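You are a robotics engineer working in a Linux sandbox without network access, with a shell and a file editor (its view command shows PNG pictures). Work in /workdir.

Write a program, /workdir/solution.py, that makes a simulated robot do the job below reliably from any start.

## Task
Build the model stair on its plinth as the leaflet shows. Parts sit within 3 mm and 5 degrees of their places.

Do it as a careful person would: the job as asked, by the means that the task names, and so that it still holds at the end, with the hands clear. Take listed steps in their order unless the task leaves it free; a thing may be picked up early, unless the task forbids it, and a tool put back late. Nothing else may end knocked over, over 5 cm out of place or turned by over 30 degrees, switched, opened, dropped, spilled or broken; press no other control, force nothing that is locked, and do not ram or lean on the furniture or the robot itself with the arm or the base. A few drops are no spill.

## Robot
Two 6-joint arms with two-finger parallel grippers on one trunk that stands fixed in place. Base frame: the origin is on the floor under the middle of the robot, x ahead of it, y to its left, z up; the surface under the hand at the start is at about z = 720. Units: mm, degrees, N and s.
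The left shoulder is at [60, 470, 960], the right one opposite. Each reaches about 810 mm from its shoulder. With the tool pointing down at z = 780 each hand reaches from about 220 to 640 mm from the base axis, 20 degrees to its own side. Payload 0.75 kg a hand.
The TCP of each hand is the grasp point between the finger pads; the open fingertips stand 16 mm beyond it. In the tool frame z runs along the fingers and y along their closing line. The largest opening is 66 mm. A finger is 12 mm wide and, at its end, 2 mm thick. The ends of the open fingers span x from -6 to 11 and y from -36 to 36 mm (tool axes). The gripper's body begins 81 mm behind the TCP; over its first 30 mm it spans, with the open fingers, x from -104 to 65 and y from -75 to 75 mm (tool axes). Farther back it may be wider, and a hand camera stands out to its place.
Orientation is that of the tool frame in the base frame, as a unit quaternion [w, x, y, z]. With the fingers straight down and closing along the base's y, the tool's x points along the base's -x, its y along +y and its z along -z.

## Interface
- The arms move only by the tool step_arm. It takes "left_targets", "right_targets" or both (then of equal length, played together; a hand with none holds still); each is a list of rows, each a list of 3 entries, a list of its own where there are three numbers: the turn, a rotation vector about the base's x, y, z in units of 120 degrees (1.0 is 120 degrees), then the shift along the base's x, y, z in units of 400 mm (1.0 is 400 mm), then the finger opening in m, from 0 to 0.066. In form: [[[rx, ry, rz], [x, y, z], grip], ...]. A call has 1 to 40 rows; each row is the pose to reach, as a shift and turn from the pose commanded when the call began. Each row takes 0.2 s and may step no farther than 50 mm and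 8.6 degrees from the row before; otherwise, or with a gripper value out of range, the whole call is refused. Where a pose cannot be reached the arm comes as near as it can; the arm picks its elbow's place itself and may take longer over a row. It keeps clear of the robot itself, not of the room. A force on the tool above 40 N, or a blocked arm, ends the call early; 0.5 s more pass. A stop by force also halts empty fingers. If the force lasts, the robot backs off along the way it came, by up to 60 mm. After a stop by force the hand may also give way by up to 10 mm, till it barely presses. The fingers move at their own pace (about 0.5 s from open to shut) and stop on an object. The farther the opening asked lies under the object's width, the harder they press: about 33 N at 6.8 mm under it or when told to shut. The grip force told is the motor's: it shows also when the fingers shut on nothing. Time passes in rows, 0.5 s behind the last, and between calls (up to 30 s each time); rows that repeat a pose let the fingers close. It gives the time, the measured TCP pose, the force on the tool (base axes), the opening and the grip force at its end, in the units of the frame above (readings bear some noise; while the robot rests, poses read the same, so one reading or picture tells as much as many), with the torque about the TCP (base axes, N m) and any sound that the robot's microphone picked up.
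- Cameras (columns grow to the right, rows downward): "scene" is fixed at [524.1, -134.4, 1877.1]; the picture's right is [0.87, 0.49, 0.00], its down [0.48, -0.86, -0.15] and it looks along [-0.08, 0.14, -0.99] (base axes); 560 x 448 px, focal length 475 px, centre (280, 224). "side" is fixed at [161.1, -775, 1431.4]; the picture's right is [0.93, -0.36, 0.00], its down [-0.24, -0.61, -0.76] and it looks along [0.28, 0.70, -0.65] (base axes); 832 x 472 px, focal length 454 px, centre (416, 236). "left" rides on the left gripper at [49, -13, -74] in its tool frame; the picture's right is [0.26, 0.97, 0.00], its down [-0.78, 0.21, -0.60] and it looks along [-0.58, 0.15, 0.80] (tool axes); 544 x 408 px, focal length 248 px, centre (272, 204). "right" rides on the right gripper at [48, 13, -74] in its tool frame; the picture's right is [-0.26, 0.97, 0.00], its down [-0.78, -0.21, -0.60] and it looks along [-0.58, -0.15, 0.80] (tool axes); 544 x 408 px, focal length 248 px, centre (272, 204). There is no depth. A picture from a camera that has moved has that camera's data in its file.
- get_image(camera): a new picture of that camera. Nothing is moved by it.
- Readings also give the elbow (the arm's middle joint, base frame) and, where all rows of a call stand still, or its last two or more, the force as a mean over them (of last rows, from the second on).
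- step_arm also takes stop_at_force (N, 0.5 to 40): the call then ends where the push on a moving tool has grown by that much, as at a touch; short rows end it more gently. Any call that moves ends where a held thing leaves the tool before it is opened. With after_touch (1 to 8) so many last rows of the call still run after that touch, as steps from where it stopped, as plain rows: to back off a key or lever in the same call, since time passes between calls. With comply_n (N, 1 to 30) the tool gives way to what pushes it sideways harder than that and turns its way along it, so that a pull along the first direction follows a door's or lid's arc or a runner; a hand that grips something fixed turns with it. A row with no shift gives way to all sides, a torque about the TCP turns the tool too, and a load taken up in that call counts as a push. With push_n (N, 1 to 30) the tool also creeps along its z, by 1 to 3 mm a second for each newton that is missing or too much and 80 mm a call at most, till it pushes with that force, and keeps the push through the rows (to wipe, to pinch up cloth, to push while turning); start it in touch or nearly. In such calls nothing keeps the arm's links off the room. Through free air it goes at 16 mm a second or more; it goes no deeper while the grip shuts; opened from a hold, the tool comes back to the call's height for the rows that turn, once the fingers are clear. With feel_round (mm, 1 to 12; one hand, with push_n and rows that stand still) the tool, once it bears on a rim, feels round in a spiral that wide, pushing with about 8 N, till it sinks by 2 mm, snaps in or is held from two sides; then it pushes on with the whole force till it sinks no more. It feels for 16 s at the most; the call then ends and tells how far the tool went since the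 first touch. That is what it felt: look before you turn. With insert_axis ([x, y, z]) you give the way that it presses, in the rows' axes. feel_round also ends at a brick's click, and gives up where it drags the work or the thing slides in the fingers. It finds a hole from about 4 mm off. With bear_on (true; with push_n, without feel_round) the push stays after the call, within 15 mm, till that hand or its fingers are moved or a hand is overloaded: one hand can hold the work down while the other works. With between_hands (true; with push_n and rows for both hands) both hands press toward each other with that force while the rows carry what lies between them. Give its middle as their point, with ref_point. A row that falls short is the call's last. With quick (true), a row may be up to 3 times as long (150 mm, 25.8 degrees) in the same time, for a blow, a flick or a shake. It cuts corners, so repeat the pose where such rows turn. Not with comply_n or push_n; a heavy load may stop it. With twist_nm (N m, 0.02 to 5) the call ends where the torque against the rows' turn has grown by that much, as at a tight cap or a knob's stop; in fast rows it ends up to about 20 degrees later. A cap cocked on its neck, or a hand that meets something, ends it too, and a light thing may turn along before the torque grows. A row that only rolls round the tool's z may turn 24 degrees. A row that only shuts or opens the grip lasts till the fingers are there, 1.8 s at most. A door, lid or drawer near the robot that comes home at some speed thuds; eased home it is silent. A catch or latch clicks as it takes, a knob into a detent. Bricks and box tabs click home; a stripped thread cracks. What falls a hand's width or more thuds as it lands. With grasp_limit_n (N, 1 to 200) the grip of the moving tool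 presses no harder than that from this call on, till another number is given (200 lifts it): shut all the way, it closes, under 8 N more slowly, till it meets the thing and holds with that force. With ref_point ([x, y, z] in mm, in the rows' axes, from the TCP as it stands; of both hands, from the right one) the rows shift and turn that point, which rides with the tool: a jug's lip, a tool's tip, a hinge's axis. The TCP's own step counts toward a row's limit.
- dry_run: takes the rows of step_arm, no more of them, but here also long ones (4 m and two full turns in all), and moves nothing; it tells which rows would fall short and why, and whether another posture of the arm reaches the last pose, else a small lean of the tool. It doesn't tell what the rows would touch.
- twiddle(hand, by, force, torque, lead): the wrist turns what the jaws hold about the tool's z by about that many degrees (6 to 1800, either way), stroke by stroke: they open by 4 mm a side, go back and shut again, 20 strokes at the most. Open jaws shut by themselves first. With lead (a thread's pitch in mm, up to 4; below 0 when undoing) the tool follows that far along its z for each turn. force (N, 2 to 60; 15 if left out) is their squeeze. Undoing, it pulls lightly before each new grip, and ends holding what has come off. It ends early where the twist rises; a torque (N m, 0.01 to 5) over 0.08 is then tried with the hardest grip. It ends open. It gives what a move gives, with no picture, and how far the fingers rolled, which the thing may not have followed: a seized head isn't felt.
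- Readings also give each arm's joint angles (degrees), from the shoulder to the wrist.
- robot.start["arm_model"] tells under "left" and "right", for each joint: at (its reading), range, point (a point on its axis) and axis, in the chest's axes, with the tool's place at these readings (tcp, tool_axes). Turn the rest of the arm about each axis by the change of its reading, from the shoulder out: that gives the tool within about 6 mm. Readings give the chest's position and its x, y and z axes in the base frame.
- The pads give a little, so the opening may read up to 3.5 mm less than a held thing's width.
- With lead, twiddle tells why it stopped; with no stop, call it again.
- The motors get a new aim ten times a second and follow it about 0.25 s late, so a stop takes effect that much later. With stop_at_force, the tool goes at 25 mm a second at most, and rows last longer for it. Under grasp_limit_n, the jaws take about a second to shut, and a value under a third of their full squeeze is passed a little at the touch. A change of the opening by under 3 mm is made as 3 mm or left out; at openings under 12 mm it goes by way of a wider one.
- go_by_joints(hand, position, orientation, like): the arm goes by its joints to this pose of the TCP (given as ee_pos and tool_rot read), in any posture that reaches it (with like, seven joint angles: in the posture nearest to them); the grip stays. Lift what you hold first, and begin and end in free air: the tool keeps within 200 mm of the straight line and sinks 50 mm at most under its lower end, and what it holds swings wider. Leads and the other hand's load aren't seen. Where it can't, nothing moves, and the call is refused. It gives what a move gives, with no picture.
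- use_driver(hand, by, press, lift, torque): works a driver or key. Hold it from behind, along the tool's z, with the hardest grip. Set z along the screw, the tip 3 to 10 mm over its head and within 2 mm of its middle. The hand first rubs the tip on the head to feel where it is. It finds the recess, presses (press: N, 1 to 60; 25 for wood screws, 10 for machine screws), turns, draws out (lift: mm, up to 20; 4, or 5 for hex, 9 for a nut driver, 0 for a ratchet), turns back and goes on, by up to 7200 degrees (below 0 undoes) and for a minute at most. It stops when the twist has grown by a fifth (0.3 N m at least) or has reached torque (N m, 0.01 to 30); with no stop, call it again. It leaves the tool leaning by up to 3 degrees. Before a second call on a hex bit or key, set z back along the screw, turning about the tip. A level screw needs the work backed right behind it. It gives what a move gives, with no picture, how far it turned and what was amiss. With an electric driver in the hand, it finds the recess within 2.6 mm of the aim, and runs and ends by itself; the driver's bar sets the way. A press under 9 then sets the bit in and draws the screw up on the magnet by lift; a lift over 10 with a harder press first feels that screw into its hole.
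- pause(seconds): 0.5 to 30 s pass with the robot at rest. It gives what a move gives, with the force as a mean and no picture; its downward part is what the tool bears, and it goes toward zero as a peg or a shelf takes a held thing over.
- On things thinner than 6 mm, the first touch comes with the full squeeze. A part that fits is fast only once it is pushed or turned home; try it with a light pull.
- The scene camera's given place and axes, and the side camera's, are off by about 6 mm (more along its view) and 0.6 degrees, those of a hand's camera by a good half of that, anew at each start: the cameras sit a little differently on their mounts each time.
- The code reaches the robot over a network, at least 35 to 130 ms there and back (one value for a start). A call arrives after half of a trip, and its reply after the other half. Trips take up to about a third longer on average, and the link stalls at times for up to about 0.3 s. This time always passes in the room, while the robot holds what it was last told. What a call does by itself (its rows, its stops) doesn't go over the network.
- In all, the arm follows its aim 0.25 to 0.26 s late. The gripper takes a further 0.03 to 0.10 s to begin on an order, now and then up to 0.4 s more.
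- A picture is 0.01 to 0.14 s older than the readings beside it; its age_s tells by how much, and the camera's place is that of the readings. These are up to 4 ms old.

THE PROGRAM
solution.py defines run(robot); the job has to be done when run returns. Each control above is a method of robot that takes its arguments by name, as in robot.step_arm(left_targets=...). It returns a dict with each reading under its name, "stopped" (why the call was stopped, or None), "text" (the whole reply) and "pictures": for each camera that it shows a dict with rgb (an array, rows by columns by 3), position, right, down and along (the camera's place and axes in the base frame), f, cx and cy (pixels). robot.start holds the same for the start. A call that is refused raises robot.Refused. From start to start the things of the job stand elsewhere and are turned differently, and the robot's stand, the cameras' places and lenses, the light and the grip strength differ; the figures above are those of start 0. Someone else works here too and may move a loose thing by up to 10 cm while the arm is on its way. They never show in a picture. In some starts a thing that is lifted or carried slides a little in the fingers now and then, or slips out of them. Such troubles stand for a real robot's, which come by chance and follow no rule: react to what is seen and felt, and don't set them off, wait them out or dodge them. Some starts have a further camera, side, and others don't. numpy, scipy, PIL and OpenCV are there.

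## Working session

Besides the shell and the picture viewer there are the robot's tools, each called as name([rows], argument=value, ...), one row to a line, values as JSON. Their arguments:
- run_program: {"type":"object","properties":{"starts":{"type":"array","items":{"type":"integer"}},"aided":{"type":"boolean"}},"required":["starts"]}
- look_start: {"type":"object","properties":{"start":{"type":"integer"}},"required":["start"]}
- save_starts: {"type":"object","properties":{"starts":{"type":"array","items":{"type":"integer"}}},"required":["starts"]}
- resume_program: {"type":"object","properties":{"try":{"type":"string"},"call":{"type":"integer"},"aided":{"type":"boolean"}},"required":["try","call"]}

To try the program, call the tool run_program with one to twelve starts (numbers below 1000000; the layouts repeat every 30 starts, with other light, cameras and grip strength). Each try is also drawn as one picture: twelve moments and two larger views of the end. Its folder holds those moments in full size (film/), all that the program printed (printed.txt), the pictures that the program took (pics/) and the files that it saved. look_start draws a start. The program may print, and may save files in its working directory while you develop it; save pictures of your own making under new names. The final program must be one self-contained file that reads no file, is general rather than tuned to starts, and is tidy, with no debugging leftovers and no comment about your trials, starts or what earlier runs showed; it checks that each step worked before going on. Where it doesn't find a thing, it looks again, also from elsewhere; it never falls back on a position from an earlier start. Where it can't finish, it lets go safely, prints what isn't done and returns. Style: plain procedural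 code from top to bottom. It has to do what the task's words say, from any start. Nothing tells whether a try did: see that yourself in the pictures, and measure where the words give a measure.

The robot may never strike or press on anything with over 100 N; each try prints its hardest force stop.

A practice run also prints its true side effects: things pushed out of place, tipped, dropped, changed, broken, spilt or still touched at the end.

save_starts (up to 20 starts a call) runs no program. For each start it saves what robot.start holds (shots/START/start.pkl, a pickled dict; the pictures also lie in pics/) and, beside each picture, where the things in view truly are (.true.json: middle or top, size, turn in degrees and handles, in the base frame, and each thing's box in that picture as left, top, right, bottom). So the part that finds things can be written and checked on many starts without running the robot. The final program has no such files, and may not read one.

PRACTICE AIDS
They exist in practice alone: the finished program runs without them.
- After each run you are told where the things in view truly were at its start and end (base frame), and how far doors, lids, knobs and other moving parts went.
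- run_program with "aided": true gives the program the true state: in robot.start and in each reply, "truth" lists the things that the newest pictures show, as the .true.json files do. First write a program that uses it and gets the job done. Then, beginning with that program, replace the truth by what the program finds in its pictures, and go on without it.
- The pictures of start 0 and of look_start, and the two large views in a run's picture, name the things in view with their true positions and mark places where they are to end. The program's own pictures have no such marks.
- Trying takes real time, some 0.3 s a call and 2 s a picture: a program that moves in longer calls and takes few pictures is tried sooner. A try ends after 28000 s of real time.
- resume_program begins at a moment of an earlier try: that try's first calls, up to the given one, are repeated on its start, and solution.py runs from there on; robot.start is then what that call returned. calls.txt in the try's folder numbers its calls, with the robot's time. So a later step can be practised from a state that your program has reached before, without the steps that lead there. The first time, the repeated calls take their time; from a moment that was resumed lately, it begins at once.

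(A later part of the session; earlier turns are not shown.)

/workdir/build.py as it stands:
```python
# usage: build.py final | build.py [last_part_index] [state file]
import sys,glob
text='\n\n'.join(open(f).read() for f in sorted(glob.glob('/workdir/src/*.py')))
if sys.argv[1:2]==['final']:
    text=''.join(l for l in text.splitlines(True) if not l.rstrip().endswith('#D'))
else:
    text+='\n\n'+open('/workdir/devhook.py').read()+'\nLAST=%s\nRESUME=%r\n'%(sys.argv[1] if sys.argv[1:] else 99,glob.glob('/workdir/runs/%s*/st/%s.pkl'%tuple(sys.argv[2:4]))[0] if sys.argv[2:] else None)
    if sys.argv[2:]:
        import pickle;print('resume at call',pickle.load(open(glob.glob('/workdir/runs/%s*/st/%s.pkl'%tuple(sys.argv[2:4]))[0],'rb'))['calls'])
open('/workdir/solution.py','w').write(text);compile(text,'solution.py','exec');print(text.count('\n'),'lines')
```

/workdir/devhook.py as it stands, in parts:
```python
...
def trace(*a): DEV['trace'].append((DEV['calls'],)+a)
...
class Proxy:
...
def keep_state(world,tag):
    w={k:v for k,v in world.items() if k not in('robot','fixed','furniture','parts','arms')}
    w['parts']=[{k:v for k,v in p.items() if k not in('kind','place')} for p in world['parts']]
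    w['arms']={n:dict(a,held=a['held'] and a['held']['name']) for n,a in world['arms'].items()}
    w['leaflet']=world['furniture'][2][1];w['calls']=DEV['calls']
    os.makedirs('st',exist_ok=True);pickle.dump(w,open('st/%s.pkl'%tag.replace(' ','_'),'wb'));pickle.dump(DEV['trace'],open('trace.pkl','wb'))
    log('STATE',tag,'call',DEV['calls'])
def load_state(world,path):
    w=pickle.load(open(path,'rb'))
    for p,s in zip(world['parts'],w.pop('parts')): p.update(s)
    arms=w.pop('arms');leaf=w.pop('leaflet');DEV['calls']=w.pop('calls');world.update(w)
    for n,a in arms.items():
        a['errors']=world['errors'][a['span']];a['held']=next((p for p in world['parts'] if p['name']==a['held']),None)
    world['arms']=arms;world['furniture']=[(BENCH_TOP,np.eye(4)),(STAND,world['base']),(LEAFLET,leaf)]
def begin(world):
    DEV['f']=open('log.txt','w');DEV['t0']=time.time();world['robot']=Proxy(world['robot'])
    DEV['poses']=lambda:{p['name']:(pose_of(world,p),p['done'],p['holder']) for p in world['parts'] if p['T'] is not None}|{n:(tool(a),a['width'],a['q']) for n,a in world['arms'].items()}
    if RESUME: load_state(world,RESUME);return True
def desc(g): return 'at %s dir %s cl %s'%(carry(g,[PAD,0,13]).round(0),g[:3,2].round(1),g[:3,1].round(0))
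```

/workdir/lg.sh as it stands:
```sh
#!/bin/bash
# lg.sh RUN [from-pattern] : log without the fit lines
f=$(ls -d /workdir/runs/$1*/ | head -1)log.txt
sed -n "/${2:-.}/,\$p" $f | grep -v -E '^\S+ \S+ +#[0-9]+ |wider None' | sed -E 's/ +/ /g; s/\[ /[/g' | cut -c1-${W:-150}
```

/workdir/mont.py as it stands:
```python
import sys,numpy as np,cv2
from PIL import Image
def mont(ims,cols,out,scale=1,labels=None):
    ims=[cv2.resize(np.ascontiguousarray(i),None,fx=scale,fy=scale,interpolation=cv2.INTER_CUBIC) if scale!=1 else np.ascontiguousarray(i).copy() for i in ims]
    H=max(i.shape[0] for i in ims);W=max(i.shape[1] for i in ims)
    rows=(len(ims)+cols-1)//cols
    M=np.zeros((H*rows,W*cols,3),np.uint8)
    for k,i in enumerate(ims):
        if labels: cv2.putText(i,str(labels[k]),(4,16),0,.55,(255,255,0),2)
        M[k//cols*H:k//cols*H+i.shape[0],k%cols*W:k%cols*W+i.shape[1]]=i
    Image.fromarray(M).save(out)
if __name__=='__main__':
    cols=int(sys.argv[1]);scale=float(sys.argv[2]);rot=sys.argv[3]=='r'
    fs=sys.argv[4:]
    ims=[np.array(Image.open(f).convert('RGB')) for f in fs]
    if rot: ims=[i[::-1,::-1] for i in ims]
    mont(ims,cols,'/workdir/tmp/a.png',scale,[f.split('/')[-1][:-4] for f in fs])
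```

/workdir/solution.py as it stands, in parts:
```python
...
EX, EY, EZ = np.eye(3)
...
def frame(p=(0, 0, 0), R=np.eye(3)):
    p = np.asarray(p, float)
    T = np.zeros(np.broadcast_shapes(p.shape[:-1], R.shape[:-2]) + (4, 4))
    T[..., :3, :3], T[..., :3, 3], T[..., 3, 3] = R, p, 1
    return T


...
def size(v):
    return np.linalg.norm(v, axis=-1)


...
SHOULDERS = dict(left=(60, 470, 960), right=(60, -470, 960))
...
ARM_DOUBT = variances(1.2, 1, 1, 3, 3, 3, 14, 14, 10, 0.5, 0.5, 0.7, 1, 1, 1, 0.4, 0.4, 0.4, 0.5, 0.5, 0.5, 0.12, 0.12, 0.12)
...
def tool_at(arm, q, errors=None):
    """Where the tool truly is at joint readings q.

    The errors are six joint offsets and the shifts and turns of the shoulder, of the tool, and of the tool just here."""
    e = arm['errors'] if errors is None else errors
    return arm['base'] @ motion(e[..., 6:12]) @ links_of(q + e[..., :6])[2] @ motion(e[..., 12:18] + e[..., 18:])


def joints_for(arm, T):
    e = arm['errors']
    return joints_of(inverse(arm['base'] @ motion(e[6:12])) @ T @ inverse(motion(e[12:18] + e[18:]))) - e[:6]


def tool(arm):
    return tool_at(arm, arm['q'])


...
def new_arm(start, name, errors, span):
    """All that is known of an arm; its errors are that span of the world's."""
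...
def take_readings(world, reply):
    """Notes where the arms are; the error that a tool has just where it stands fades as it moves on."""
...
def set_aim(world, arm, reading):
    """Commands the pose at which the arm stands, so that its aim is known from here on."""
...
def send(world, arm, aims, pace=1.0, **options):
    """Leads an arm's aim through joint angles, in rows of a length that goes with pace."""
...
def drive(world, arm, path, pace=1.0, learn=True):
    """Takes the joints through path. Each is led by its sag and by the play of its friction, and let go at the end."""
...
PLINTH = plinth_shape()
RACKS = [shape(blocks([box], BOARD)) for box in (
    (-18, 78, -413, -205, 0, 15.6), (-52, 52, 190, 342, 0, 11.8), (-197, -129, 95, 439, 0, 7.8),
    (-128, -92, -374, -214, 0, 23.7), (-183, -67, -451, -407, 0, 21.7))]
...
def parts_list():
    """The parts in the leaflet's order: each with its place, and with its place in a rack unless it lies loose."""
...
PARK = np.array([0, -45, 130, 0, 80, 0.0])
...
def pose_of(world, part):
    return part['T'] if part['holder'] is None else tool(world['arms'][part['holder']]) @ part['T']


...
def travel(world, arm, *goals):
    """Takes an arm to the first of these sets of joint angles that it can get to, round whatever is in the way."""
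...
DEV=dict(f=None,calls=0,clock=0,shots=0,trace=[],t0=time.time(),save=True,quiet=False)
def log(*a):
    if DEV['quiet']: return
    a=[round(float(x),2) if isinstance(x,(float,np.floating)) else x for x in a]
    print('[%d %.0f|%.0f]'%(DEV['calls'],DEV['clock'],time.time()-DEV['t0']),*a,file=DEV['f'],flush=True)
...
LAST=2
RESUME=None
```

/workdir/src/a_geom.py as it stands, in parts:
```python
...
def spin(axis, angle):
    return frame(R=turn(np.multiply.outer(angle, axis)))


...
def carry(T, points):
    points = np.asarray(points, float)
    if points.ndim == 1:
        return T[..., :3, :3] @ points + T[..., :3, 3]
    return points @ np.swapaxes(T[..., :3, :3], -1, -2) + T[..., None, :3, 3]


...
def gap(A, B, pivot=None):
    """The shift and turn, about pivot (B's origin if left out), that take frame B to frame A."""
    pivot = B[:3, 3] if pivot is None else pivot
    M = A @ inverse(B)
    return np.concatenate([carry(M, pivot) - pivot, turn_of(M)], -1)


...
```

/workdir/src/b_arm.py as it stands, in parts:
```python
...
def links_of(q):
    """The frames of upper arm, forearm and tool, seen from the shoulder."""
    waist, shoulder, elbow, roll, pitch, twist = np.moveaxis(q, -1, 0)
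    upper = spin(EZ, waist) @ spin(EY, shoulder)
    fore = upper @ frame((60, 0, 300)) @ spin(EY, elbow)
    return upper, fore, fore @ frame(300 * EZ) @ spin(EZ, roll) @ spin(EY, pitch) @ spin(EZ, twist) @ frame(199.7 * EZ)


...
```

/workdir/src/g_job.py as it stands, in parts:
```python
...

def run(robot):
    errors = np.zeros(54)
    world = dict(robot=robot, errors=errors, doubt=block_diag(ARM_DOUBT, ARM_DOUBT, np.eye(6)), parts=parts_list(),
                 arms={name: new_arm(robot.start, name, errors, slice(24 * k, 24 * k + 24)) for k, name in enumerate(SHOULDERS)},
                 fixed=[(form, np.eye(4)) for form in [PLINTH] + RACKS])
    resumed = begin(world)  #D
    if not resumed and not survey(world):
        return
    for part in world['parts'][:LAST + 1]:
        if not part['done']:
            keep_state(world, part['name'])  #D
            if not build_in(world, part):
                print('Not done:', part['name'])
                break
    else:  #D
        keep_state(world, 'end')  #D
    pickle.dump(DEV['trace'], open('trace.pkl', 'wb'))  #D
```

```bash
cd /workdir; cat > tmp/t.py <<'E'
import sys;sys.path.insert(0,'/workdir')
from dev import *
T=pickle.load(open(glob.glob('/workdir/runs/%s*/trace.pkl'%sys.argv[1])[0],'rb'))
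for c,_,name,start,goal,q,heading,lead,learn,held in T:
    if name=='right' and 39<c<80: print(c,'d',(goal-start)[:3].round(1),(goal-start)[3:].round(0),'miss',(goal-q).round(2),gap(links_of(q)[2],links_of(goal)[2])[:3].round(1),'sag',lead[:3,0].round(2),'play',lead[:3,1].round(2),int(learn))
print(goal)
E
OMP_NUM_THREADS=1 python3 tmp/t.py 015 | sed -E 's/ +/ /g'; grep -E '^\[(44|49|54|58) ' runs/015_start0/log.txt | sed -E 's/ +/ /g'
```

```text
40 d [ 34. 25.5 -51. ] [-8. 13. 43.] miss [ 0.11 -0.56 1.48 -0.09 -1.27 0.19] [ 0.5 -0.4 1.9] sag [-0.07 -1.15 -0.49] play [0.15 0.85 0.48] 1
45 d [-0.7 -2.2 9.6] [ 1. -7. -3.] miss [-0.08 0.31 -1.27 -0.22 1. -0.3 ] [-1.7 0.1 -3.3] sag [ 0.04 -1.7 0.97] play [0.15 0.84 0.48] 1
46 d [-0.1 0.3 -1.2] [-0. 1. -0.] miss [-0.04 0.11 -0.27 0.39 0.34 -0.28] [ 0.8 -0.5 -0.5] sag [-0.03 -1.52 -0.02] play [0.15 0.72 0.38] 1
47 d [-0. 0.1 -0.3] [ 0. 0. -0.] miss [-0.02 0.18 -0.63 0.07 0.81 0. ] [ 0.6 0.2 -1.3] sag [-0.04 -1.47 -0.15] play [0.16 0.76 0.42] 1
50 d [ 0. -0.2 0.1] [ 0. 0. -0.] miss [-0.03 -0.03 -0.75 0.04 0.45 0.46] [-1.2 -1.1 -4.6] sag [-0.04 -1.42 -0.35] play [0.16 0.81 0.48] 1
51 d [-0. -0. -0.8] [0. 0. 0.] miss [ 0. 0.04 -0.16 -0.06 0.27 0.16] [ 0.2 0.3 -0.3] sag [-0.06 -1.43 -0.59] play [0.15 0.82 0.37] 1
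52 d [-0. 0.3 0.8] [ 0. -1. -0.] miss [ 0.1 0.26 0.4 0.03 -0.35 -0.28] [ 1.4 -0.1 4.9] sag [-0.06 -1.42 -0.63] play [0.15 0.81 0.39] 0
55 d [ 0.1 0. -0.6] [ 0. 1. -0.] miss [-0.01 0.07 0.21 0.1 -0.17 0.04] [0.4 0.2 1.9] sag [-0.06 -1.42 -0.63] play [0.15 0.81 0.39] 1
56 d [-0. 0.2 1. ] [ 0. -1. -0.] miss [ 0.12 0.34 -0.41 0.03 0.39 0.15] [ 1.3 -0.9 1.4] sag [-0.06 -1.4 -0.58] play [0.15 0.82 0.37] 0
59 d [0.1 0.4 0.5] [ 0. -1. -0.] miss [ 0.21 0.66 -0.07 -0.31 0.21 0.03] [2.2 0.2 7.1] sag [-0.06 -1.4 -0.58] play [0.15 0.82 0.37] 0
62 d [ 0.2 -0.7 0.7] [-0. 0. 0.] miss [-0.04 -0.24 -0.13 0.1 0.15 0.05] [-0.4 -0.3 -3.3] sag [-0.06 -1.4 -0.58] play [0.15 0.82 0.37] 1
63 d [-0.1 0.2 1.2] [ 0. -1. -1.] miss [ 0.16 0.18 0.86 -0.37 -0.34 -0.27] [2.5 1.7 7.2] sag [-0.07 -1.47 -0.62] play [0.15 0.87 0.35] 0
66 d [ 0.2 -0.8 0.8] [-0. 0. -0.] miss [ 0.03 -0.06 -0.19 0.11 -0.07 -0.17] [-0.4 -1.2 -2. ] sag [-0.07 -1.47 -0.62] play [0.15 0.87 0.35] 1
67 d [-0. 0.3 0.9] [ 0. -1. -1.] miss [ 0.19 0.28 0.47 -0.33 -0.23 0.14] [2. 0.7 6. ] sag [-0.06 -1.49 -0.68] play [0.15 0.88 0.33] 0
70 d [ 0.1 -0.6 0.4] [0. 1. 0.] miss [-0.02 -0.17 -0.2 0.03 0.5 0.04] [ 0.5 0.3 -2.7] sag [-0.06 -1.49 -0.68] play [0.15 0.88 0.33] 1
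71 d [-0.1 0.3 1. ] [ 0. -1. -1.] miss [ 0.1 0.22 0.72 -0.12 -0.2 -0.43] [2.5 1.6 6.7] sag [-0.07 -1.53 -0.74] play [0.15 0.9 0.32] 0
74 d [ 0.2 -0.9 1. ] [0. 0. 0.] miss [ 0.13 0.19 -0.23 -0.14 0.2 0.48] [ 0.9 -0.7 1. ] sag [-0.07 -1.53 -0.74] play [0.15 0.9 0.32] 1
75 d [0.1 0.5 0.5] [ 0. -1. 0.] miss [ 0.03 0.22 0.24 -0.03 -0.08 -0.01] [1. 0.6 3.7] sag [-0.02 -1.48 -0.81] play [0.15 0.88 0.31] 0
78 d [ 0. 0.2 -1.2] [-0. 2. 1.] miss [-0.04 0.17 0.24 0.05 -0.31 -0.01] [-0.2 0.4 3. ] sag [-0.02 -1.48 -0.81] play [0.15 0.88 0.31] 1
79 d [-0.1 0.3 0.8] [ 0. -1. -0.] miss [ 0.07 -0.1 0.69 0.23 -0.72 -0.12] [ 1. -0.7 2.3] sag [-0.02 -1.42 -0.72] play [0.15 0.92 0.27] 0
[ 0. -45. 130. 0. 80. 0.]
[44 145|49] #18 right None n 299 q 0.79 x [ 0.28 -0.15 -0.28 -0.02 0.07 -0.01] sd [0.18 0.27 0.33 0.1 0.11 0.09]
[44 145|50] wider None 0.68 0.68 [ 0.12 0.1 0.13 -0.13 -0.05 -0.04]
[44 145|50] #19 left None n 588 q 0.68 x [ 0.12 0.03 0.14 -0.09 -0.02 -0.03] sd [0.12 0.18 0.21 0.09 0.12 0.05]
[44 145|50] #20 right plain string n 128 q 0.84 x [ 0.04 0.06 0.05 -0.03 -0.04 -0.08] sd [0.14 0.55 0.54 0.65 0.16 0.29]
[44 145|50] #21 left plain string n 170 q 0.76 x [ 0.32 0.08 0.51 -0.04 -0.24 -0.17] sd [0.21 0.16 0.29 0.16 0.2 0.14]
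[44 145|50] at [ 1.21 11.03 41.88 -0.09 -0.16 0.09]
[49 152|53] #22 right None n 164 q 0.78 x [-0.25 -0.24 -0.12 -0.03 -0.07 -0.03] sd [0.15 0.32 0.31 0.13 0.09 0.1 ]
[49 152|53] #23 left None n 517 q 0.73 x [-0.07 0.1 -0. 0.02 0.05 0.02] sd [0.11 0.14 0.17 0.07 0.1 0.04]
[49 152|53] #24 right plain string n 58 q 0.79 x [-0.06 0.01 -0.1 0.01 0.01 0.02] sd [0.13 0.28 0.29 0.15 0.13 0.15]
[49 152|53] #25 left plain string n 269 q 0.82 x [-0.02 -0.21 -0.45 -0.25 -0.04 -0.15] sd [0.16 0.11 0.22 0.13 0.14 0.11]
[49 152|53] at [ 2.13 1.13 12.74 0.04 -0.21 -0.2 ]
[54 159|55] #26 right None n 166 q 0.78 x [ 0.03 0.04 -0.06 -0.07 -0.04 -0.01] sd [0.14 0.27 0.26 0.11 0.08 0.09]
[54 159|56] #27 left None n 513 q 0.73 x [-0.06 0.07 0.01 0.02 0.04 0.01] sd [0.11 0.13 0.14 0.07 0.08 0.04]
[54 159|56] #28 right plain string n 52 q 0.8 x [ 0.02 0.03 -0.07 -0.1 -0.09 -0.08] sd [0.15 0.45 0.33 0.52 0.23 0.26]
[54 159|56] #29 left plain string n 275 q 0.81 x [ 0.26 -0.34 -0.1 -0.23 -0.13 -0.18] sd [0.16 0.11 0.21 0.14 0.15 0.12]
[54 159|56] lower 14.08 -> 11.68 off [ 3.26 -0.05 11.59 -0.06 -0.44 -0.37] aside [0. 0. 0.]
[58 165|58] #30 right None n 151 q 0.79 x [ 0.04 -0.03 -0.03 -0.03 -0.02 -0.02] sd [0.14 0.29 0.27 0.11 0.08 0.09]
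[58 165|58] #31 left None n 503 q 0.72 x [ 0.03 -0.03 -0.09 -0. 0.04 -0. ] sd [0.11 0.12 0.13 0.06 0.08 0.04]
[58 165|59] #32 right plain string n 51 q 0.8 x [-0.04 -0.02 -0.05 -0.05 0.09 0.06] sd [0.15 0.46 0.33 0.5 0.25 0.27]
[58 165|59] #33 left plain string n 276 q 0.82 x [ 0.18 -0.1 -0.14 -0.14 -0.18 -0.05] sd [0.16 0.11 0.21 0.13 0.15 0.12]
[58 165|59] lower 16.58 -> 10.63 off [ 2.7 0.01 10.44 0.12 -0.38 -0.04] aside [ 0.01 -0.01 0. ]
```

```bash
cd /workdir; python3 build.py 0 015 plain_string; cat >> solution.py <<'E'

def by_joints(world, arm, aim):
    T = frame(SHOULDERS[arm['name']]) @ links_of(aim)[2]
    x, y, z, w = Rotation.from_matrix(T[:3, :3]).as_quat()
    r = world['robot'].go_by_joints(hand=arm['name'], position=list(T[:3, 3]), orientation=[w, x, y, z], like=world['like'])
    take_readings(world, r); arm['aim'] = aim; world['like'] = r[arm['name'] + '_joint angles']
    return r

def build_in(world, part):
    arm = world['arms']['right']
    q0 = np.array([43, 52, 40, 15, 73, -50.])
    T0 = frame(60 * EZ) @ tool_at(arm, q0)
    travel(world, arm, joints_for(arm, frame(40 * EZ) @ T0))
    world['like'] = world['robot'].pause(seconds=0.5)['right_joint angles']
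    out = []
    for mode in ('rows', 'joints', 'rows', 'joints', 'jump', 'jump'):
        for h in (70, 35, 28, 22, 16, 10, 4, -2):
            aim = joints_for(arm, frame(h * EZ) @ T0); c = DEV['clock']
            if mode == 'joints': r = by_joints(world, arm, aim)
            elif mode == 'rows': send(world, arm, [aim] * 3, 0.06 if h < 30 else 0.3)
            else: send(world, arm, [aim] * 3, 1)
            log(mode, h, aim - arm['q'], gap(tool(arm), tool_at(arm, aim)), round(DEV['clock'] - c, 1))
    log(r['text'])
    return False
E
```

```text
resume at call 27
1612 lines
```

resume_program(try="015_start0", call=27)

```text
start 0: the program crashed; ended at 101 s after 0 calls; force stops 0; side effects: none; picture: runs/016_start0/film.png
truly, at the start (base frame, mm): plain string middle [515.0, -260.0, 790.0], turned -90.0 degrees; bored string middle [575.0, -260.0, 790.0], turned -90.0 degrees; riser middle [515.0, 372.0, 739.0], turned -90.0 degrees; tread middle [340.0, 444.0, 732.0], turned -86.0 degrees; spindle middle [405.0, -185.0, 786.0], turned -90.0 degrees; riser middle [515.0, 334.0, 739.0], turned -90.0 degrees; tread middle [345.0, 366.0, 732.0], turned -84.0 degrees; spindle middle [405.0, -225.0, 786.0], turned -90.0 degrees; riser middle [515.0, 296.0, 739.0], turned -90.0 degrees; tread middle [350.0, 278.0, 732.0], turned -103.0 degrees; spindle middle [405.0, -265.0, 786.0], turned -90.0 degrees; riser middle [515.0, 258.0, 739.0], turned -90.0 degrees; tread middle [352.0, 190.0, 732.0], turned -90.0 degrees; spindle middle [405.0, -305.0, 786.0], turned -90.0 degrees; handrail middle [357.0, -18.0, 728.0], turned -74.0 degrees; short newel post middle [357.0, -380.0, 804.0], turned -90.0 degrees
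truly, at the end (base frame, mm): plain string middle [515.0, -260.0, 790.0], turned -90.0 degrees; bored string middle [575.0, -260.0, 790.0], turned -90.0 degrees; riser middle [515.0, 372.0, 739.0], turned -90.0 degrees; tread middle [340.0, 444.0, 732.0], turned -86.0 degrees; spindle middle [405.0, -185.0, 786.0], turned -90.0 degrees; riser middle [515.0, 334.0, 739.0], turned -90.0 degrees; tread middle [345.0, 366.0, 732.0], turned -84.0 degrees; spindle middle [405.0, -225.0, 786.0], turned -90.0 degrees; riser middle [515.0, 296.0, 739.0], turned -90.0 degrees; tread middle [350.0, 278.0, 732.0], turned -103.0 degrees; spindle middle [405.0, -265.0, 786.0], turned -90.0 degrees; riser middle [515.0, 258.0, 739.0], turned -90.0 degrees; tread middle [352.0, 190.0, 732.0], turned -90.0 degrees; spindle middle [405.0, -305.0, 786.0], turned -90.0 degrees; handrail middle [357.0, -18.0, 728.0], turned -74.0 degrees; short newel post middle [357.0, -380.0, 804.0], turned -90.0 degrees
Traceback (most recent call last):
  File "solution.py", line 1538, in run
    arms={name: new_arm(robot.start, name, errors, slice(24 * k, 24 * k + 24)) for k, name in enumerate(SHOULDERS)},
                ~~~~~~~^^^^^^^^^^^^^^^^^^^^^^^^^^^^^^^^^^^^^^^^^^^^^^^^^^^^^^^
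  File "solution.py", line 329, in new_arm
    mount = inverse(frame(SHOULDERS[name]) @ T) @ camera_of(start['pictures'][name])
                                                            ~~~~~~~~~~~~~~~~~^^^^^^
KeyError: 'left'
```

```bash
cd /workdir; ./lg.sh 016 | head -56
```

```text
sed: can't read /workdir/runs/016_start0/log.txt: No such file or directory
```

```bash
cd /workdir; python3 - <<'E'
s=open('src/g_job.py').read()
a=s.index("def run(robot):")
s=s[:a]+'''def new_world(robot):
    errors = np.zeros(54)
    arms = {name: new_arm(robot.start, name, errors, slice(24 * k, 24 * k + 24)) for k, name in enumerate(SHOULDERS)}
    return dict(robot=robot, errors=errors, doubt=block_diag(ARM_DOUBT, ARM_DOUBT, np.eye(6)), parts=parts_list(),
                arms=arms, fixed=[(form, np.eye(4)) for form in [PLINTH] + RACKS])


def run(robot):
    world = new_world(robot)
    if not survey(world):
        return
    for part in world['parts']:
        if not (part['done'] or build_in(world, part)):
            print('Not done:', part['name'])
            break
'''
open('src/g_job.py','w').write(s)
s=open('devhook.py').read()
a=s.index("def begin(world):");b=s.index("def desc(")
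s=s[:a]+'''_new_world,_survey,_build_in,_run=new_world,survey,build_in,run
class Enough(Exception): pass
def new_world(robot):
    DEV['f']=open('log.txt','w');DEV['t0']=time.time()
    if RESUME:
        world=dict(parts=parts_list(),fixed=[(f,np.eye(4)) for f in [PLINTH]+RACKS]);load_state(world,RESUME)
    else: world=_new_world(robot)
    world['robot']=Proxy(robot);DEV['world']=world
    DEV['poses']=lambda:{p['name']:(pose_of(world,p),p['done'],p['holder']) for p in world['parts'] if p['T'] is not None}|{n:(tool(a),a['width'],a['q']) for n,a in world['arms'].items()}
    return world
def survey(world): return bool(RESUME) or _survey(world)
def build_in(world,part):
    keep_state(world,part['name'])
    if [p['name'] for p in world['parts']].index(part['name'])>LAST: raise Enough
    return _build_in(world,part)
def run(robot):
    try: _run(robot);log('FINISHED',[p['name'] for p in DEV['world']['parts'] if not p['done']])
    except Enough: pass
    finally: pickle.dump(DEV['trace'],open('trace.pkl','wb'))
'''+s[b:]
open('devhook.py','w').write(s)
E
sed -n '/^def by_joints/,$p' solution.py > tmp/exp1.py; python3 build.py 0 015 plain_string; cat tmp/exp1.py >> solution.py
```

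```text
resume at call 27
1625 lines
```

resume_program(try="015_start0", call=27)

```text
start 0: the program ran to its end; ended at 174 s after 50 calls; force stops 0; side effects: none; picture: runs/017_start0/film.png
truly, at the start (base frame, mm): plain string middle [515.0, -260.0, 790.0], turned -90.0 degrees; bored string middle [575.0, -260.0, 790.0], turned -90.0 degrees; riser middle [515.0, 372.0, 739.0], turned -90.0 degrees; tread middle [340.0, 444.0, 732.0], turned -86.0 degrees; spindle middle [405.0, -185.0, 786.0], turned -90.0 degrees; riser middle [515.0, 334.0, 739.0], turned -90.0 degrees; tread middle [345.0, 366.0, 732.0], turned -84.0 degrees; spindle middle [405.0, -225.0, 786.0], turned -90.0 degrees; riser middle [515.0, 296.0, 739.0], turned -90.0 degrees; tread middle [350.0, 278.0, 732.0], turned -103.0 degrees; spindle middle [405.0, -265.0, 786.0], turned -90.0 degrees; riser middle [515.0, 258.0, 739.0], turned -90.0 degrees; tread middle [352.0, 190.0, 732.0], turned -90.0 degrees; spindle middle [405.0, -305.0, 786.0], turned -90.0 degrees; handrail middle [357.0, -18.0, 728.0], turned -74.0 degrees; short newel post middle [357.0, -380.0, 804.0], turned -90.0 degrees
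truly, at the end (base frame, mm): plain string middle [515.0, -260.0, 790.0], turned -90.0 degrees; bored string middle [575.0, -260.0, 790.0], turned -90.0 degrees; riser middle [515.0, 372.0, 739.0], turned -90.0 degrees; tread middle [340.0, 444.0, 732.0], turned -86.0 degrees; spindle middle [405.0, -185.0, 786.0], turned -90.0 degrees; riser middle [515.0, 334.0, 739.0], turned -90.0 degrees; tread middle [345.0, 366.0, 732.0], turned -84.0 degrees; spindle middle [405.0, -225.0, 786.0], turned -90.0 degrees; riser middle [515.0, 296.0, 739.0], turned -90.0 degrees; tread middle [350.0, 278.0, 732.0], turned -103.0 degrees; spindle middle [405.0, -265.0, 786.0], turned -90.0 degrees; riser middle [515.0, 258.0, 739.0], turned -90.0 degrees; tread middle [352.0, 190.0, 732.0], turned -90.0 degrees; spindle middle [405.0, -305.0, 786.0], turned -90.0 degrees; handrail middle [357.0, -18.0, 728.0], turned -74.0 degrees; short newel post middle [357.0, -380.0, 804.0], turned -90.0 degrees
Not done: plain string
```

```bash
cd /workdir; ./lg.sh 017 | head -56
```

```text
[27 0|1] travel right [43. 57. 11. 14. 96. -44.] 1
[30 110|2] rows 70 [0.1 0.65 -5.31 0.07 2.67 0.87] [1.86 0.26 -21.16 -1.3 1.33 0.07] 1.4
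[31 111|3] rows 35 [0.02 0.93 -3.7 0.16 1.22 0.31] [-0.78 -1.74 -10.57 -1.13 1.02 -0.07] 1.6
[32 113|3] rows 28 [0.05 0.18 -1.76 0.11 0.26 0.22] [-0.65 -1.79 -8.2 -0.97 0.83 0.06] 1.7
[33 115|3] rows 22 [0.07 1.22 -4.12 0.15 1.33 0.38] [-0.87 -2.45 -9.8 -1.13 1.01 -0.07] 1.6
[34 116|4] rows 16 [0.03 -0.24 -1.21 0.14 -0.06 -0.01] [-0.93 -1.91 -9.89 -1.13 1.02 -0.07] 1.7
[35 118|4] rows 10 [0.06 -0.7 -0.26 0.02 -0.56 -0.04] [-1.09 -2.04 -9.77 -1.07 1.08 0.03] 2.2
[36 121|5] rows 4 [0.04 -4.66 4.49 0.1 -2.77 -0.67] [0.05 -1.04 -26.87 -2.13 2.15 -0.04] 2.9
[37 123|5] rows -2 [0.01 -3.02 1.03 0.22 -0.79 -0.06] [-0.09 -1.27 -27.8 -2.07 1.87 0.08] 2.0
[38 124|5] joints 70 [0.02 0.2 -5.62 0.23 2.52 0.82] [1.18 -0.03 -28.01 -2.03 1.9 0.08] 1.1
[39 125|5] joints 35 [-0.01 0.89 -3.43 0.27 0.75 0.3 ] [-1.59 -2.52 -9.88 -1.38 1.08 0.02] 0.9
[40 126|6] joints 28 [0. 0.38 -2.54 0.25 0.94 0.36] [0.05 -1.1 -10. -0.97 0.67 0.03] 0.8
[41 127|6] joints 22 [0.05 -0.32 -0.38 0.1 -0.37 0.04] [-0.55 -1.78 -6.09 -0.81 0.67 0.04] 0.9
[42 128|6] joints 16 [0.03 1.49 -4.79 0.16 1.6 0.51] [-1.46 -2.46 -10.63 -1.23 1.08 0.02] 0.9
[43 129|6] joints 10 [0.02 -0.28 -1.16 0.15 -0.18 -0.04] [-1.4 -2.25 -10.29 -1.22 1.09 -0.06] 0.8
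[44 130|6] joints 4 [-0. -3.71 2.93 0.21 -1.74 -0.34] [0.33 -0.57 -24.85 -1.89 1.72 0.05] 1.0
[45 131|7] joints -2 [0.02 -2.75 0.52 0.22 -0.57 0. ] [-0.29 -1.58 -27.6 -2.07 1.87 0.08] 0.9
[46 133|7] rows 70 [0.02 0.42 -5.69 0.23 2.49 0.79] [0.87 -0.23 -26.1 -1.95 1.82 0.07] 2.0
[47 134|7] rows 35 [0.03 -0.15 -1.12 0.13 -0.13 -0.04] [-0.87 -1.79 -8.34 -1.04 0.94 -0.08] 1.7
[48 136|8] rows 28 [0.02 1.63 -4.96 0.17 2.09 0.48] [-0.47 -1.34 -9.52 -0.89 0.78 -0.11] 1.7
[49 138|8] rows 22 [-0.01 1.19 -3.68 0.15 1.52 0.36] [-0.48 -0.96 -7.36 -0.72 0.6 -0.06] 1.6
[50 139|8] rows 16 [0.02 0.7 -3.04 0.02 1.03 0.29] [-0.95 -1.24 -9.29 -0.88 0.92 -0. ] 1.6
[51 142|9] rows 10 [0.02 -0.52 -3.77 0.09 1.57 0.36] [-0.98 -1.68 -26.76 -1.89 1.91 -0.08] 2.3
[52 144|9] rows 4 [0.03 -2.64 0.39 0.09 -0.55 0.01] [-0.58 -1.31 -27.08 -1.98 1.95 0.09] 2.8
[53 146|10] rows -2 [-0. -2.41 -0.1 0.22 -0.28 0.05] [-0.8 -1.69 -27.41 -2.07 1.87 0.08] 2.1
[54 148|10] joints 70 [0.03 -0.72 -4.04 0.09 1.76 0.63] [1.29 0.5 -29.2 -2.03 2.06 0.11] 1.1
[55 148|10] joints 35 [0.01 1.79 -4.74 0.13 1.83 0.64] [-1. -1.56 -6.75 -0.8 0.65 0.12] 0.9
[56 149|10] joints 28 [0. 1.95 -5.21 0.15 2.15 0.54] [-0.88 -1.45 -7.52 -0.8 0.68 -0.04] 0.8
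[57 150|10] joints 22 [-0.01 0.59 -2.3 0.13 0.76 0.17] [-0.57 -1.03 -6.45 -0.72 0.6 -0.06] 0.9
[58 151|11] joints 16 [0. 1.98 -5.85 0.15 2.61 0.76] [-0.66 -1.29 -10.61 -0.9 0.74 0.05] 0.8
[59 152|11] joints 10 [-0.01 0.03 -2.21 0.16 0.76 0.14] [-0.7 -1.27 -12.18 -1.06 0.93 -0.08] 0.9
[60 153|11] joints 4 [0.01 -2. -0.92 0.1 0.24 0.01] [-0.69 -1.34 -27.28 -1.9 1.9 -0.08] 1.0
[61 154|11] joints -2 [-0.03 -2.57 0.19 0.23 -0.41 -0.01] [-0.79 -1.38 -27.51 -2.07 1.87 0.08] 0.9
[62 155|12] jump 70 [0.04 -0.51 -4.42 0.2 2.03 0.87] [1.69 0.39 -29.1 -2.04 1.87 0.24] 1.4
[63 156|12] jump 35 [0.04 0.22 -2.38 0.12 0.6 0.34] [-0.48 -1.61 -11.06 -1.13 0.99 0.09] 1.3
[64 158|12] jump 28 [0.03 -0.85 -0.38 0.09 -0.08 0.2 ] [0.15 -0.77 -11.55 -0.96 0.82 0.14] 1.2
[65 159|12] jump 22 [0. -0.41 -0.88 0.12 -0.13 0.1 ] [-0.85 -1.4 -9.77 -1.05 0.91 0.08] 1.3
[66 160|13] jump 16 [0.04 -0.5 -0.38 -0. -0.05 -0.01] [-0.15 -0.72 -7.76 -0.64 0.69 -0.04] 1.2
[67 161|13] jump 10 [0. -1.13 0.32 0.15 -0.45 -0.17] [-0.19 -0.93 -11.06 -0.97 0.85 -0.1 ] 1.2
[68 163|13] jump 4 [0.03 -2.23 -0.56 0.1 -0. -0.01] [-0.58 -1.53 -27.89 -1.98 1.98 -0.07] 1.3
[69 164|14] jump -2 [0.06 -2.04 -0.88 0.08 0.21 0.21] [-0.7 -1.9 -27.51 -1.91 1.86 0.08] 1.2
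[70 165|14] jump 70 [0.02 -1.05 -4.72 0.22 3.09 1.01] [4.1 2.78 -35.69 -1.86 1.72 0.13] 1.1
[71 166|14] jump 35 [0.03 0.28 -5.45 0.1 3.32 0.78] [2.14 1.33 -25.89 -1.23 1.27 -0.11] 1.2
[72 167|14] jump 28 [0.02 0.73 -6.15 0.08 3.67 0.92] [1.76 1.14 -24.85 -1.14 1.17 -0.04] 1.2
[73 169|15] jump 22 [0.02 1.92 -9.19 0.09 5.24 1.27] [1.14 0.36 -28.65 -1.32 1.34 -0.09] 1.3
[74 170|15] jump 16 [0.06 2.34 -9.16 0.03 5.25 1.41] [1.25 0.15 -23.94 -0.98 0.99 0.01] 1.2
[75 171|15] jump 10 [0. 1.04 -5.63 0.13 3.45 0.87] [0.99 0.16 -19.19 -0.81 0.67 -0.05] 1.3
[76 172|16] jump 4 [0.01 -1.21 -3.24 0.16 2.29 0.55] [0.8 -0.39 -30.87 -1.57 1.4 -0.08] 1.2
[77 174|16] jump -2 [0.06 -2.07 -2.98 0.03 2.27 0.74] [0.41 -0.95 -38.72 -1.92 1.86 0.08] 1.3
[77 174|16] clock: 153.8
left_ee_pos: [237.9, 471.0, 1051.3]
left_tool_rot: [0.136, 0.0, 0.991, 0.003]
left_ft_force: [0.3, 0.1, -0.6]
left_torque: [-0.02, 0.04, -0.03]
left_width: 66.0
left_finger_force: 0.0
```

```bash
cd /workdir; sed -i 's/T0 = frame(60 \* EZ) @ tool_at(arm, q0)/T0 = frame((-50, -50, 60)) @ tool_at(arm, q0)/; s/^    log(r\[.text.\])//; s/for h in (70, 35, 28, 22, 16, 10, 4, -2)/for h in (60, 28, 22, 16, 10, 4, -2)/' tmp/exp1.py; python3 build.py 0 015 plain_string; cat tmp/exp1.py >> solution.py
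```

```text
resume at call 27
1625 lines
```

resume_program(try="015_start0", call=27)

```text
start 0: the program ran to its end; ended at 165 s after 44 calls; force stops 0; side effects: none; picture: runs/018_start0/film.png
truly, at the start (base frame, mm): plain string middle [515.0, -260.0, 790.0], turned -90.0 degrees; bored string middle [575.0, -260.0, 790.0], turned -90.0 degrees; riser middle [515.0, 372.0, 739.0], turned -90.0 degrees; tread middle [340.0, 444.0, 732.0], turned -86.0 degrees; spindle middle [405.0, -185.0, 786.0], turned -90.0 degrees; riser middle [515.0, 334.0, 739.0], turned -90.0 degrees; tread middle [345.0, 366.0, 732.0], turned -84.0 degrees; spindle middle [405.0, -225.0, 786.0], turned -90.0 degrees; riser middle [515.0, 296.0, 739.0], turned -90.0 degrees; tread middle [350.0, 278.0, 732.0], turned -103.0 degrees; spindle middle [405.0, -265.0, 786.0], turned -90.0 degrees; riser middle [515.0, 258.0, 739.0], turned -90.0 degrees; tread middle [352.0, 190.0, 732.0], turned -90.0 degrees; spindle middle [405.0, -305.0, 786.0], turned -90.0 degrees; handrail middle [357.0, -18.0, 728.0], turned -74.0 degrees; short newel post middle [357.0, -380.0, 804.0], turned -90.0 degrees
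truly, at the end (base frame, mm): plain string middle [515.0, -260.0, 790.0], turned -90.0 degrees; bored string middle [575.0, -260.0, 790.0], turned -90.0 degrees; riser middle [515.0, 372.0, 739.0], turned -90.0 degrees; tread middle [340.0, 444.0, 732.0], turned -86.0 degrees; spindle middle [405.0, -185.0, 786.0], turned -90.0 degrees; riser middle [515.0, 334.0, 739.0], turned -90.0 degrees; tread middle [345.0, 366.0, 732.0], turned -84.0 degrees; spindle middle [405.0, -225.0, 786.0], turned -90.0 degrees; riser middle [515.0, 296.0, 739.0], turned -90.0 degrees; tread middle [350.0, 278.0, 732.0], turned -103.0 degrees; spindle middle [405.0, -265.0, 786.0], turned -90.0 degrees; riser middle [515.0, 258.0, 739.0], turned -90.0 degrees; tread middle [352.0, 190.0, 732.0], turned -90.0 degrees; spindle middle [405.0, -305.0, 786.0], turned -90.0 degrees; handrail middle [357.0, -18.0, 728.0], turned -74.0 degrees; short newel post middle [357.0, -380.0, 804.0], turned -90.0 degrees
Not done: plain string
```

```bash
cd /workdir; ./lg.sh 018 | head -56 | cut -d' ' -f3-
```

```text
travel right [43. 30. 60. 15. 75. -50.] 1
rows 60 [0.19 -1.29 -0.76 -0.26 0.14 0.08] [0.34 -1.06 -16.84 -1.11 1.55 -0.13] 1.4
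rows 28 [0.13 -1.2 -0.47 0.13 0.15 -0.06] [0.76 -1.69 -14.54 -1.13 1.06 -0.23] 3.5
rows 22 [0.15 -1.12 -0.32 0.14 0.04 -0.1 ] [0.86 -1.81 -12.94 -1.05 0.97 -0.24] 1.6
rows 16 [0.19 -0.96 -0.37 0.02 0.01 -0.05] [0.57 -2.04 -11.54 -0.9 0.97 -0.24] 1.7
rows 10 [0.19 -0.75 -0.37 -0.02 0.15 0.03] [0.77 -1.77 -9.42 -0.65 0.71 -0.2 ] 1.6
rows 4 [0.14 -0.71 0.09 0.13 -0.2 -0.08] [1.07 -1.38 -6.61 -0.64 0.54 -0.15] 1.6
rows -2 [0.19 -0.58 -0.12 -0.01 -0.03 0.04] [0.88 -1.62 -6.41 -0.48 0.53 -0.15] 1.7
joints 60 [0.19 -1.17 -1.69 -0.41 0.8 0.3 ] [-0.45 -1.38 -20.65 -1.11 1.71 -0.11] 1.0
joints 28 [0.17 -1.18 -0.36 0.01 0. -0.04] [0.66 -1.69 -13.64 -1.05 1.14 -0.21] 1.0
joints 22 [0.17 -1.05 0.02 0.16 -0.25 -0.18] [1.16 -1.71 -10.43 -0.97 0.9 -0.25] 0.9
joints 16 [0.12 -0.88 -0.19 0.28 -0.08 -0.23] [0.86 -1.93 -10.03 -0.97 0.73 -0.28] 0.9
joints 10 [0.15 -0.88 0.12 0.29 -0.38 -0.2 ] [1.07 -2.05 -8.43 -0.96 0.72 -0.2 ] 0.8
joints 4 [0.18 -0.61 -0.2 0.14 -0.12 -0.09] [0.67 -2.29 -7.42 -0.73 0.63 -0.22] 0.9
joints -2 [0.17 -0.52 0.04 0.17 -0.34 -0.19] [0.78 -2.1 -5.22 -0.65 0.55 -0.23] 0.8
rows 60 [0.15 -1.11 -1.38 -0.15 0.48 0.14] [-0.36 -1.77 -18.75 -1.27 1.55 -0.14] 2.1
rows 28 [0.12 -1.19 -0.08 0.28 -0.22 -0.2 ] [1.06 -1.78 -12.54 -1.21 0.98 -0.24] 3.4
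rows 22 [0.11 -1.1 0.03 0.3 -0.3 -0.26] [0.96 -1.7 -11.03 -1.13 0.9 -0.25] 1.7
rows 16 [0.09 -0.93 -0.07 0.31 -0.25 -0.3 ] [0.56 -1.83 -9.93 -1.05 0.81 -0.27] 1.6
rows 10 [0.09 -0.85 -0.09 0.31 -0.19 -0.3 ] [0.57 -1.85 -9.23 -0.98 0.73 -0.28] 1.7
rows 4 [0.09 -0.63 0.06 0.31 -0.32 -0.29] [0.57 -1.78 -6.32 -0.81 0.55 -0.23] 1.6
rows -2 [0.11 -0.43 -0.37 0.15 -0. -0.15] [-0.02 -2.11 -6.62 -0.65 0.55 -0.23] 1.7
joints 60 [0.1 -1.18 -1.21 -0.13 0.39 0.06] [-0.46 -1.26 -18.44 -1.27 1.55 -0.14] 1.0
joints 28 [0.07 -1.14 -0.18 0.29 -0.17 -0.25] [0.55 -1.58 -12.54 -1.2 0.98 -0.24] 1.0
joints 22 [0.08 -1.11 0.12 0.31 -0.37 -0.31] [0.86 -1.5 -10.63 -1.13 0.9 -0.25] 0.8
joints 16 [0.06 -1.01 0.08 0.32 -0.31 -0.34] [0.66 -1.42 -9.83 -1.05 0.81 -0.27] 0.9
joints 10 [0.08 -0.88 0.19 0.31 -0.43 -0.29] [0.67 -1.55 -8.03 -0.96 0.72 -0.2 ] 0.9
joints 4 [0.08 -0.65 -0.14 0.29 -0.11 -0.23] [0.47 -1.78 -7.52 -0.81 0.55 -0.23] 0.8
joints -2 [0.12 -0.53 -0. 0.18 -0.27 -0.22] [0.48 -1.8 -5.52 -0.65 0.55 -0.23] 0.9
jump 60 [0.08 -1.13 -1.43 -0.11 0.45 -0.02] [-0.96 -1.56 -19.25 -1.36 1.65 -0.2 ] 1.4
jump 28 [0.05 -1.09 -0.6 0.27 0.09 -0.18] [-0.04 -1.99 -14.45 -1.29 1.06 -0.23] 1.3
jump 22 [0.05 -1.05 0. 0.28 -0.22 -0.14] [0.66 -1.2 -10.63 -1.05 0.79 -0.11] 1.2
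jump 16 [0.09 -0.92 -0.45 0.15 -0.04 -0.01] [-0.23 -2.04 -11.84 -1.06 0.94 -0.08] 1.3
jump 10 [0.07 -0.84 0.12 0.3 -0.29 -0.28] [0.76 -1.35 -7.92 -0.88 0.64 -0.22] 1.2
jump 4 [0.04 -0.67 -0.24 0.3 -0.1 -0.26] [-0.03 -1.78 -8.32 -0.89 0.63 -0.22] 1.2
jump -2 [0.08 -0.54 -0.16 0.17 -0.1 -0.21] [0.18 -1.61 -6.42 -0.65 0.55 -0.23] 1.3
jump 60 [0.06 -1.12 -0.71 -0.12 0.2 -0.07] [-0.06 -0.46 -15.02 -1.03 1.31 -0.18] 1.4
jump 28 [0.03 -1.14 0.01 0.31 -0.34 -0.34] [0.35 -1.27 -11.54 -1.2 0.98 -0.24] 1.3
jump 22 [0.03 -1.13 0.3 0.34 -0.52 -0.4 ] [0.66 -1.09 -9.83 -1.13 0.9 -0.25] 1.2
jump 16 [0.05 -0.94 0.44 0.2 -0.52 -0.24] [0.76 -0.62 -7.12 -0.82 0.71 -0.12] 1.2
jump 10 [0.04 -0.9 0.3 0.33 -0.51 -0.35] [0.56 -1.24 -7.63 -0.96 0.72 -0.2 ] 1.3
jump 4 [0.04 -0.62 0.07 0.17 -0.26 -0.13] [0.17 -0.98 -5.92 -0.65 0.52 -0.07] 1.2
jump -2 [0.02 -0.58 0.17 0.32 -0.37 -0.22] [0.27 -1.2 -5.21 -0.73 0.44 -0.09] 1.3
FINISHED ['plain string', 'bored string', 'riser 1', 'riser 2', 'riser 3', 'riser 4', 'tread 1', 'tread 2', 'tread 3', 'tread 4', 'short p
```

```bash
cd /workdir; cat > tmp/t.py <<'E'
import sys;sys.path.insert(0,'/workdir')
from dev import *
import matplotlib; matplotlib.use('Agg'); import matplotlib.pyplot as plt
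E
python3 tmp/t.py 2>&1 | tail -1; cat plot.py | head -20; cat > tmp/fitsag.py <<'E'
import sys;sys.path.insert(0,'/workdir')
from dev import *
def levers(q):
    up,fo,T=links_of(q);wr=carry(fo,300*EZ);com=carry(T,-110*EZ)
    ay=up[:3,1];out=np.cross(ay,EZ)
    R4=fo@frame(300*EZ)@spin(EZ,q[3])
    tq=lambda axis,p,o:np.cross(p-o,-EZ)@axis
    return np.array([tq(ay,fo[:3,3],0),tq(ay,wr,fo[:3,3]),tq(ay,com,wr),tq(R4[:3,2],com,wr),tq(R4[:3,1],com,wr)])/100
R=[]
for r in sys.argv[1:]:
  for c,_,name,start,goal,q,heading,lead,learn,held in pickle.load(open(glob.glob('/workdir/runs/%s*/trace.pkl'%r)[0],'rb')):
    if learn: R.append((name,goal-start,q-start,heading,lead[:,0]+lead[:,1]*heading+goal-q,levers(q),q,r))
for name in('left','right'):
  for j,cols in((0,[]),(1,[0,1,2]),(2,[1,2]),(3,[3]),(4,[4]),(5,[])):
   for lo,hi in((.25,8),(8,400)):
    S=[r for r in R if r[0]==name and lo<abs(r[2][j])<hi and r[3][j]*r[2][j]>0]
    if len(S)<6: continue
    y=np.array([r[4][j] for r in S]);h=np.array([r[3][j] for r in S]);L=np.array([r[5][cols] for r in S])
    X=np.c_[np.ones(len(y)),L,h]
    if j in(1,2): X=np.c_[X,h*np.abs(L@([1,.8,.5] if j==1 else [1,.6]))]
    b=np.linalg.lstsq(X,y,rcond=None)[0];print(name,j,(lo,hi),len(y),b,'res',(y-X@b).std().round(2))
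E
OMP_NUM_THREADS=1 python3 tmp/fitsag.py 015
```

```text
ModuleNotFoundError: No module named 'matplotlib'
import numpy as np,cv2
from PIL import Image
def plot(rows,out='/workdir/tmp/a.png',W=1600,H=150,names=None):
    im=np.full((H*len(rows),W,3),255,np.uint8);cols=[(0,0,0),(255,0,0),(0,0,255),(0,160,0),(200,0,200)]
    for r,ys in enumerate(rows):
        lo=min(np.nanmin(y) for y in ys);hi=max(np.nanmax(y) for y in ys)+1e-9
        cv2.line(im,(0,r*H),(W,r*H),(150,150,150),1)
        cv2.putText(im,'%s %.2f..%.2f'%(names[r] if names else r,lo,hi),(4,r*H+14),0,.5,(0,0,0),1)
        for c,y in zip(cols,ys):
            P=np.c_[10+np.arange(len(y))*(W-20)/max(1,len(y)-1),r*H+H-6-(np.array(y)-lo)/(hi-lo)*(H-12)]
            cv2.polylines(im,[(P*16).astype(np.int32)],False,c,1,cv2.LINE_AA,4)
            if len(y)<400:
                for p in P: cv2.circle(im,(int(p[0]),int(p[1])),1,c,-1)
    Image.fromarray(im).save(out)
left 0 (0.25, 8) 7 [0.02 0.16] res 0.09
left 0 (8, 400) 12 [0.14 0.2 ] res 0.14
left 1 (0.25, 8) 13 [-0.04 -0.46  0.02  0.1   0.42  0.09] res 0.06
left 1 (8, 400) 12 [ 0.34 -0.27 -0.34 -0.15  0.31  0.11] res 0.14
left 2 (0.25, 8) 12 [-4.99  1.54  0.26 -4.02  1.49] res 0.14
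left 2 (8, 400) 14 [-0.7   0.1  -0.56 -0.11  0.21] res 0.18
left 3 (0.25, 8) 10 [ 0.06 -0.7   0.14] res 0.22
left 3 (8, 400) 10 [ 0.04 -0.08  0.19] res 0.23
left 4 (0.25, 8) 15 [-0.03 -0.29  0.12] res 0.16
left 4 (8, 400) 9 [ 0.04 -0.24  0.11] res 0.1
left 5 (0.25, 8) 6 [-0.15 -0.06] res 0.1
left 5 (8, 400) 13 [0.08 0.12] res 0.3
right 0 (0.25, 8) 15 [-0.04  0.09] res 0.06
right 0 (8, 400) 13 [-0.18  0.13] res 0.25
right 1 (0.25, 8) 18 [-1.62 -0.45  0.53 -0.88  0.25  0.13] res 0.13
right 1 (8, 400) 13 [-0.62 -0.3   0.09  0.22  1.11 -0.1 ] res 0.15
right 2 (0.25, 8) 29 [-1.07  0.29 -2.16  1.49 -0.42] res 0.15
right 2 (8, 400) 15 [-0.65  0.14  0.19  1.3  -0.37] res 0.37
right 3 (0.25, 8) 15 [ 0.13 -0.61  0.04] res 0.14
right 3 (8, 400) 11 [ 0.11 -0.56  0.02] res 0.14
right 4 (0.25, 8) 24 [-0.11  0.29  0.03] res 0.17
right 4 (8, 400) 9 [-0.06  0.1  -0.04] res 0.42
right 5 (0.25, 8) 17 [-0.05 -0.  ] res 0.17
right 5 (8, 400) 13 [-0.16  0.19] res 0.29
```

```bash
cd /workdir; python3 build.py 0; cat > tmp/exp2.py <<'E'

def run(robot):
    world = new_world(robot); rng = np.random.default_rng(int(abs(robot.start['left_ee_pos'][0]) * 10)); out = []
    for arm in world['arms'].values():
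        set_aim(world, arm, robot.start); drive(world, arm, [PARK], 0.8)
    for arm in world['arms'].values():
        Q = rng.uniform((-35, -35, 35, -70, 25, -90), (35, 45, 125, 70, 100, 90), (4000, 6))
        T = arm['base'] @ links_of(Q)[2]
        Q = Q[(T[:, 2, 3] > 1030) & (T[:, 2, 2] < 0.1) & (np.abs(T[:, 1, 3]) > 200)]
        r = size(links_of(Q)[2][:, :2, 3]); Q = Q[np.argsort(r)][np.linspace(0, len(Q) - 1, 16).astype(int)]
        for q in Q:
            s = rng.choice([-1, 1], 6); row = [arm['name'], q, s]
            send(world, arm, [q - 3 * s], 0.8)
            for sign, n in ((1, 8), (-1, 8), (1, 1)):
                if len(row) > 3: send(world, arm, [q - 3 * s * sign] * 2, 0.8)
                send(world, arm, list(q - np.outer(np.linspace(3, 0, n + 1)[1:], s * sign)) + [q] * 2, 1)
                row.append(q - arm['q'])
            out.append(row)
        drive(world, arm, [PARK], 0.8)
    pickle.dump(out, open('sag.pkl', 'wb'))
E
cat tmp/exp2.py >> solution.py
```

```text
1625 lines
```

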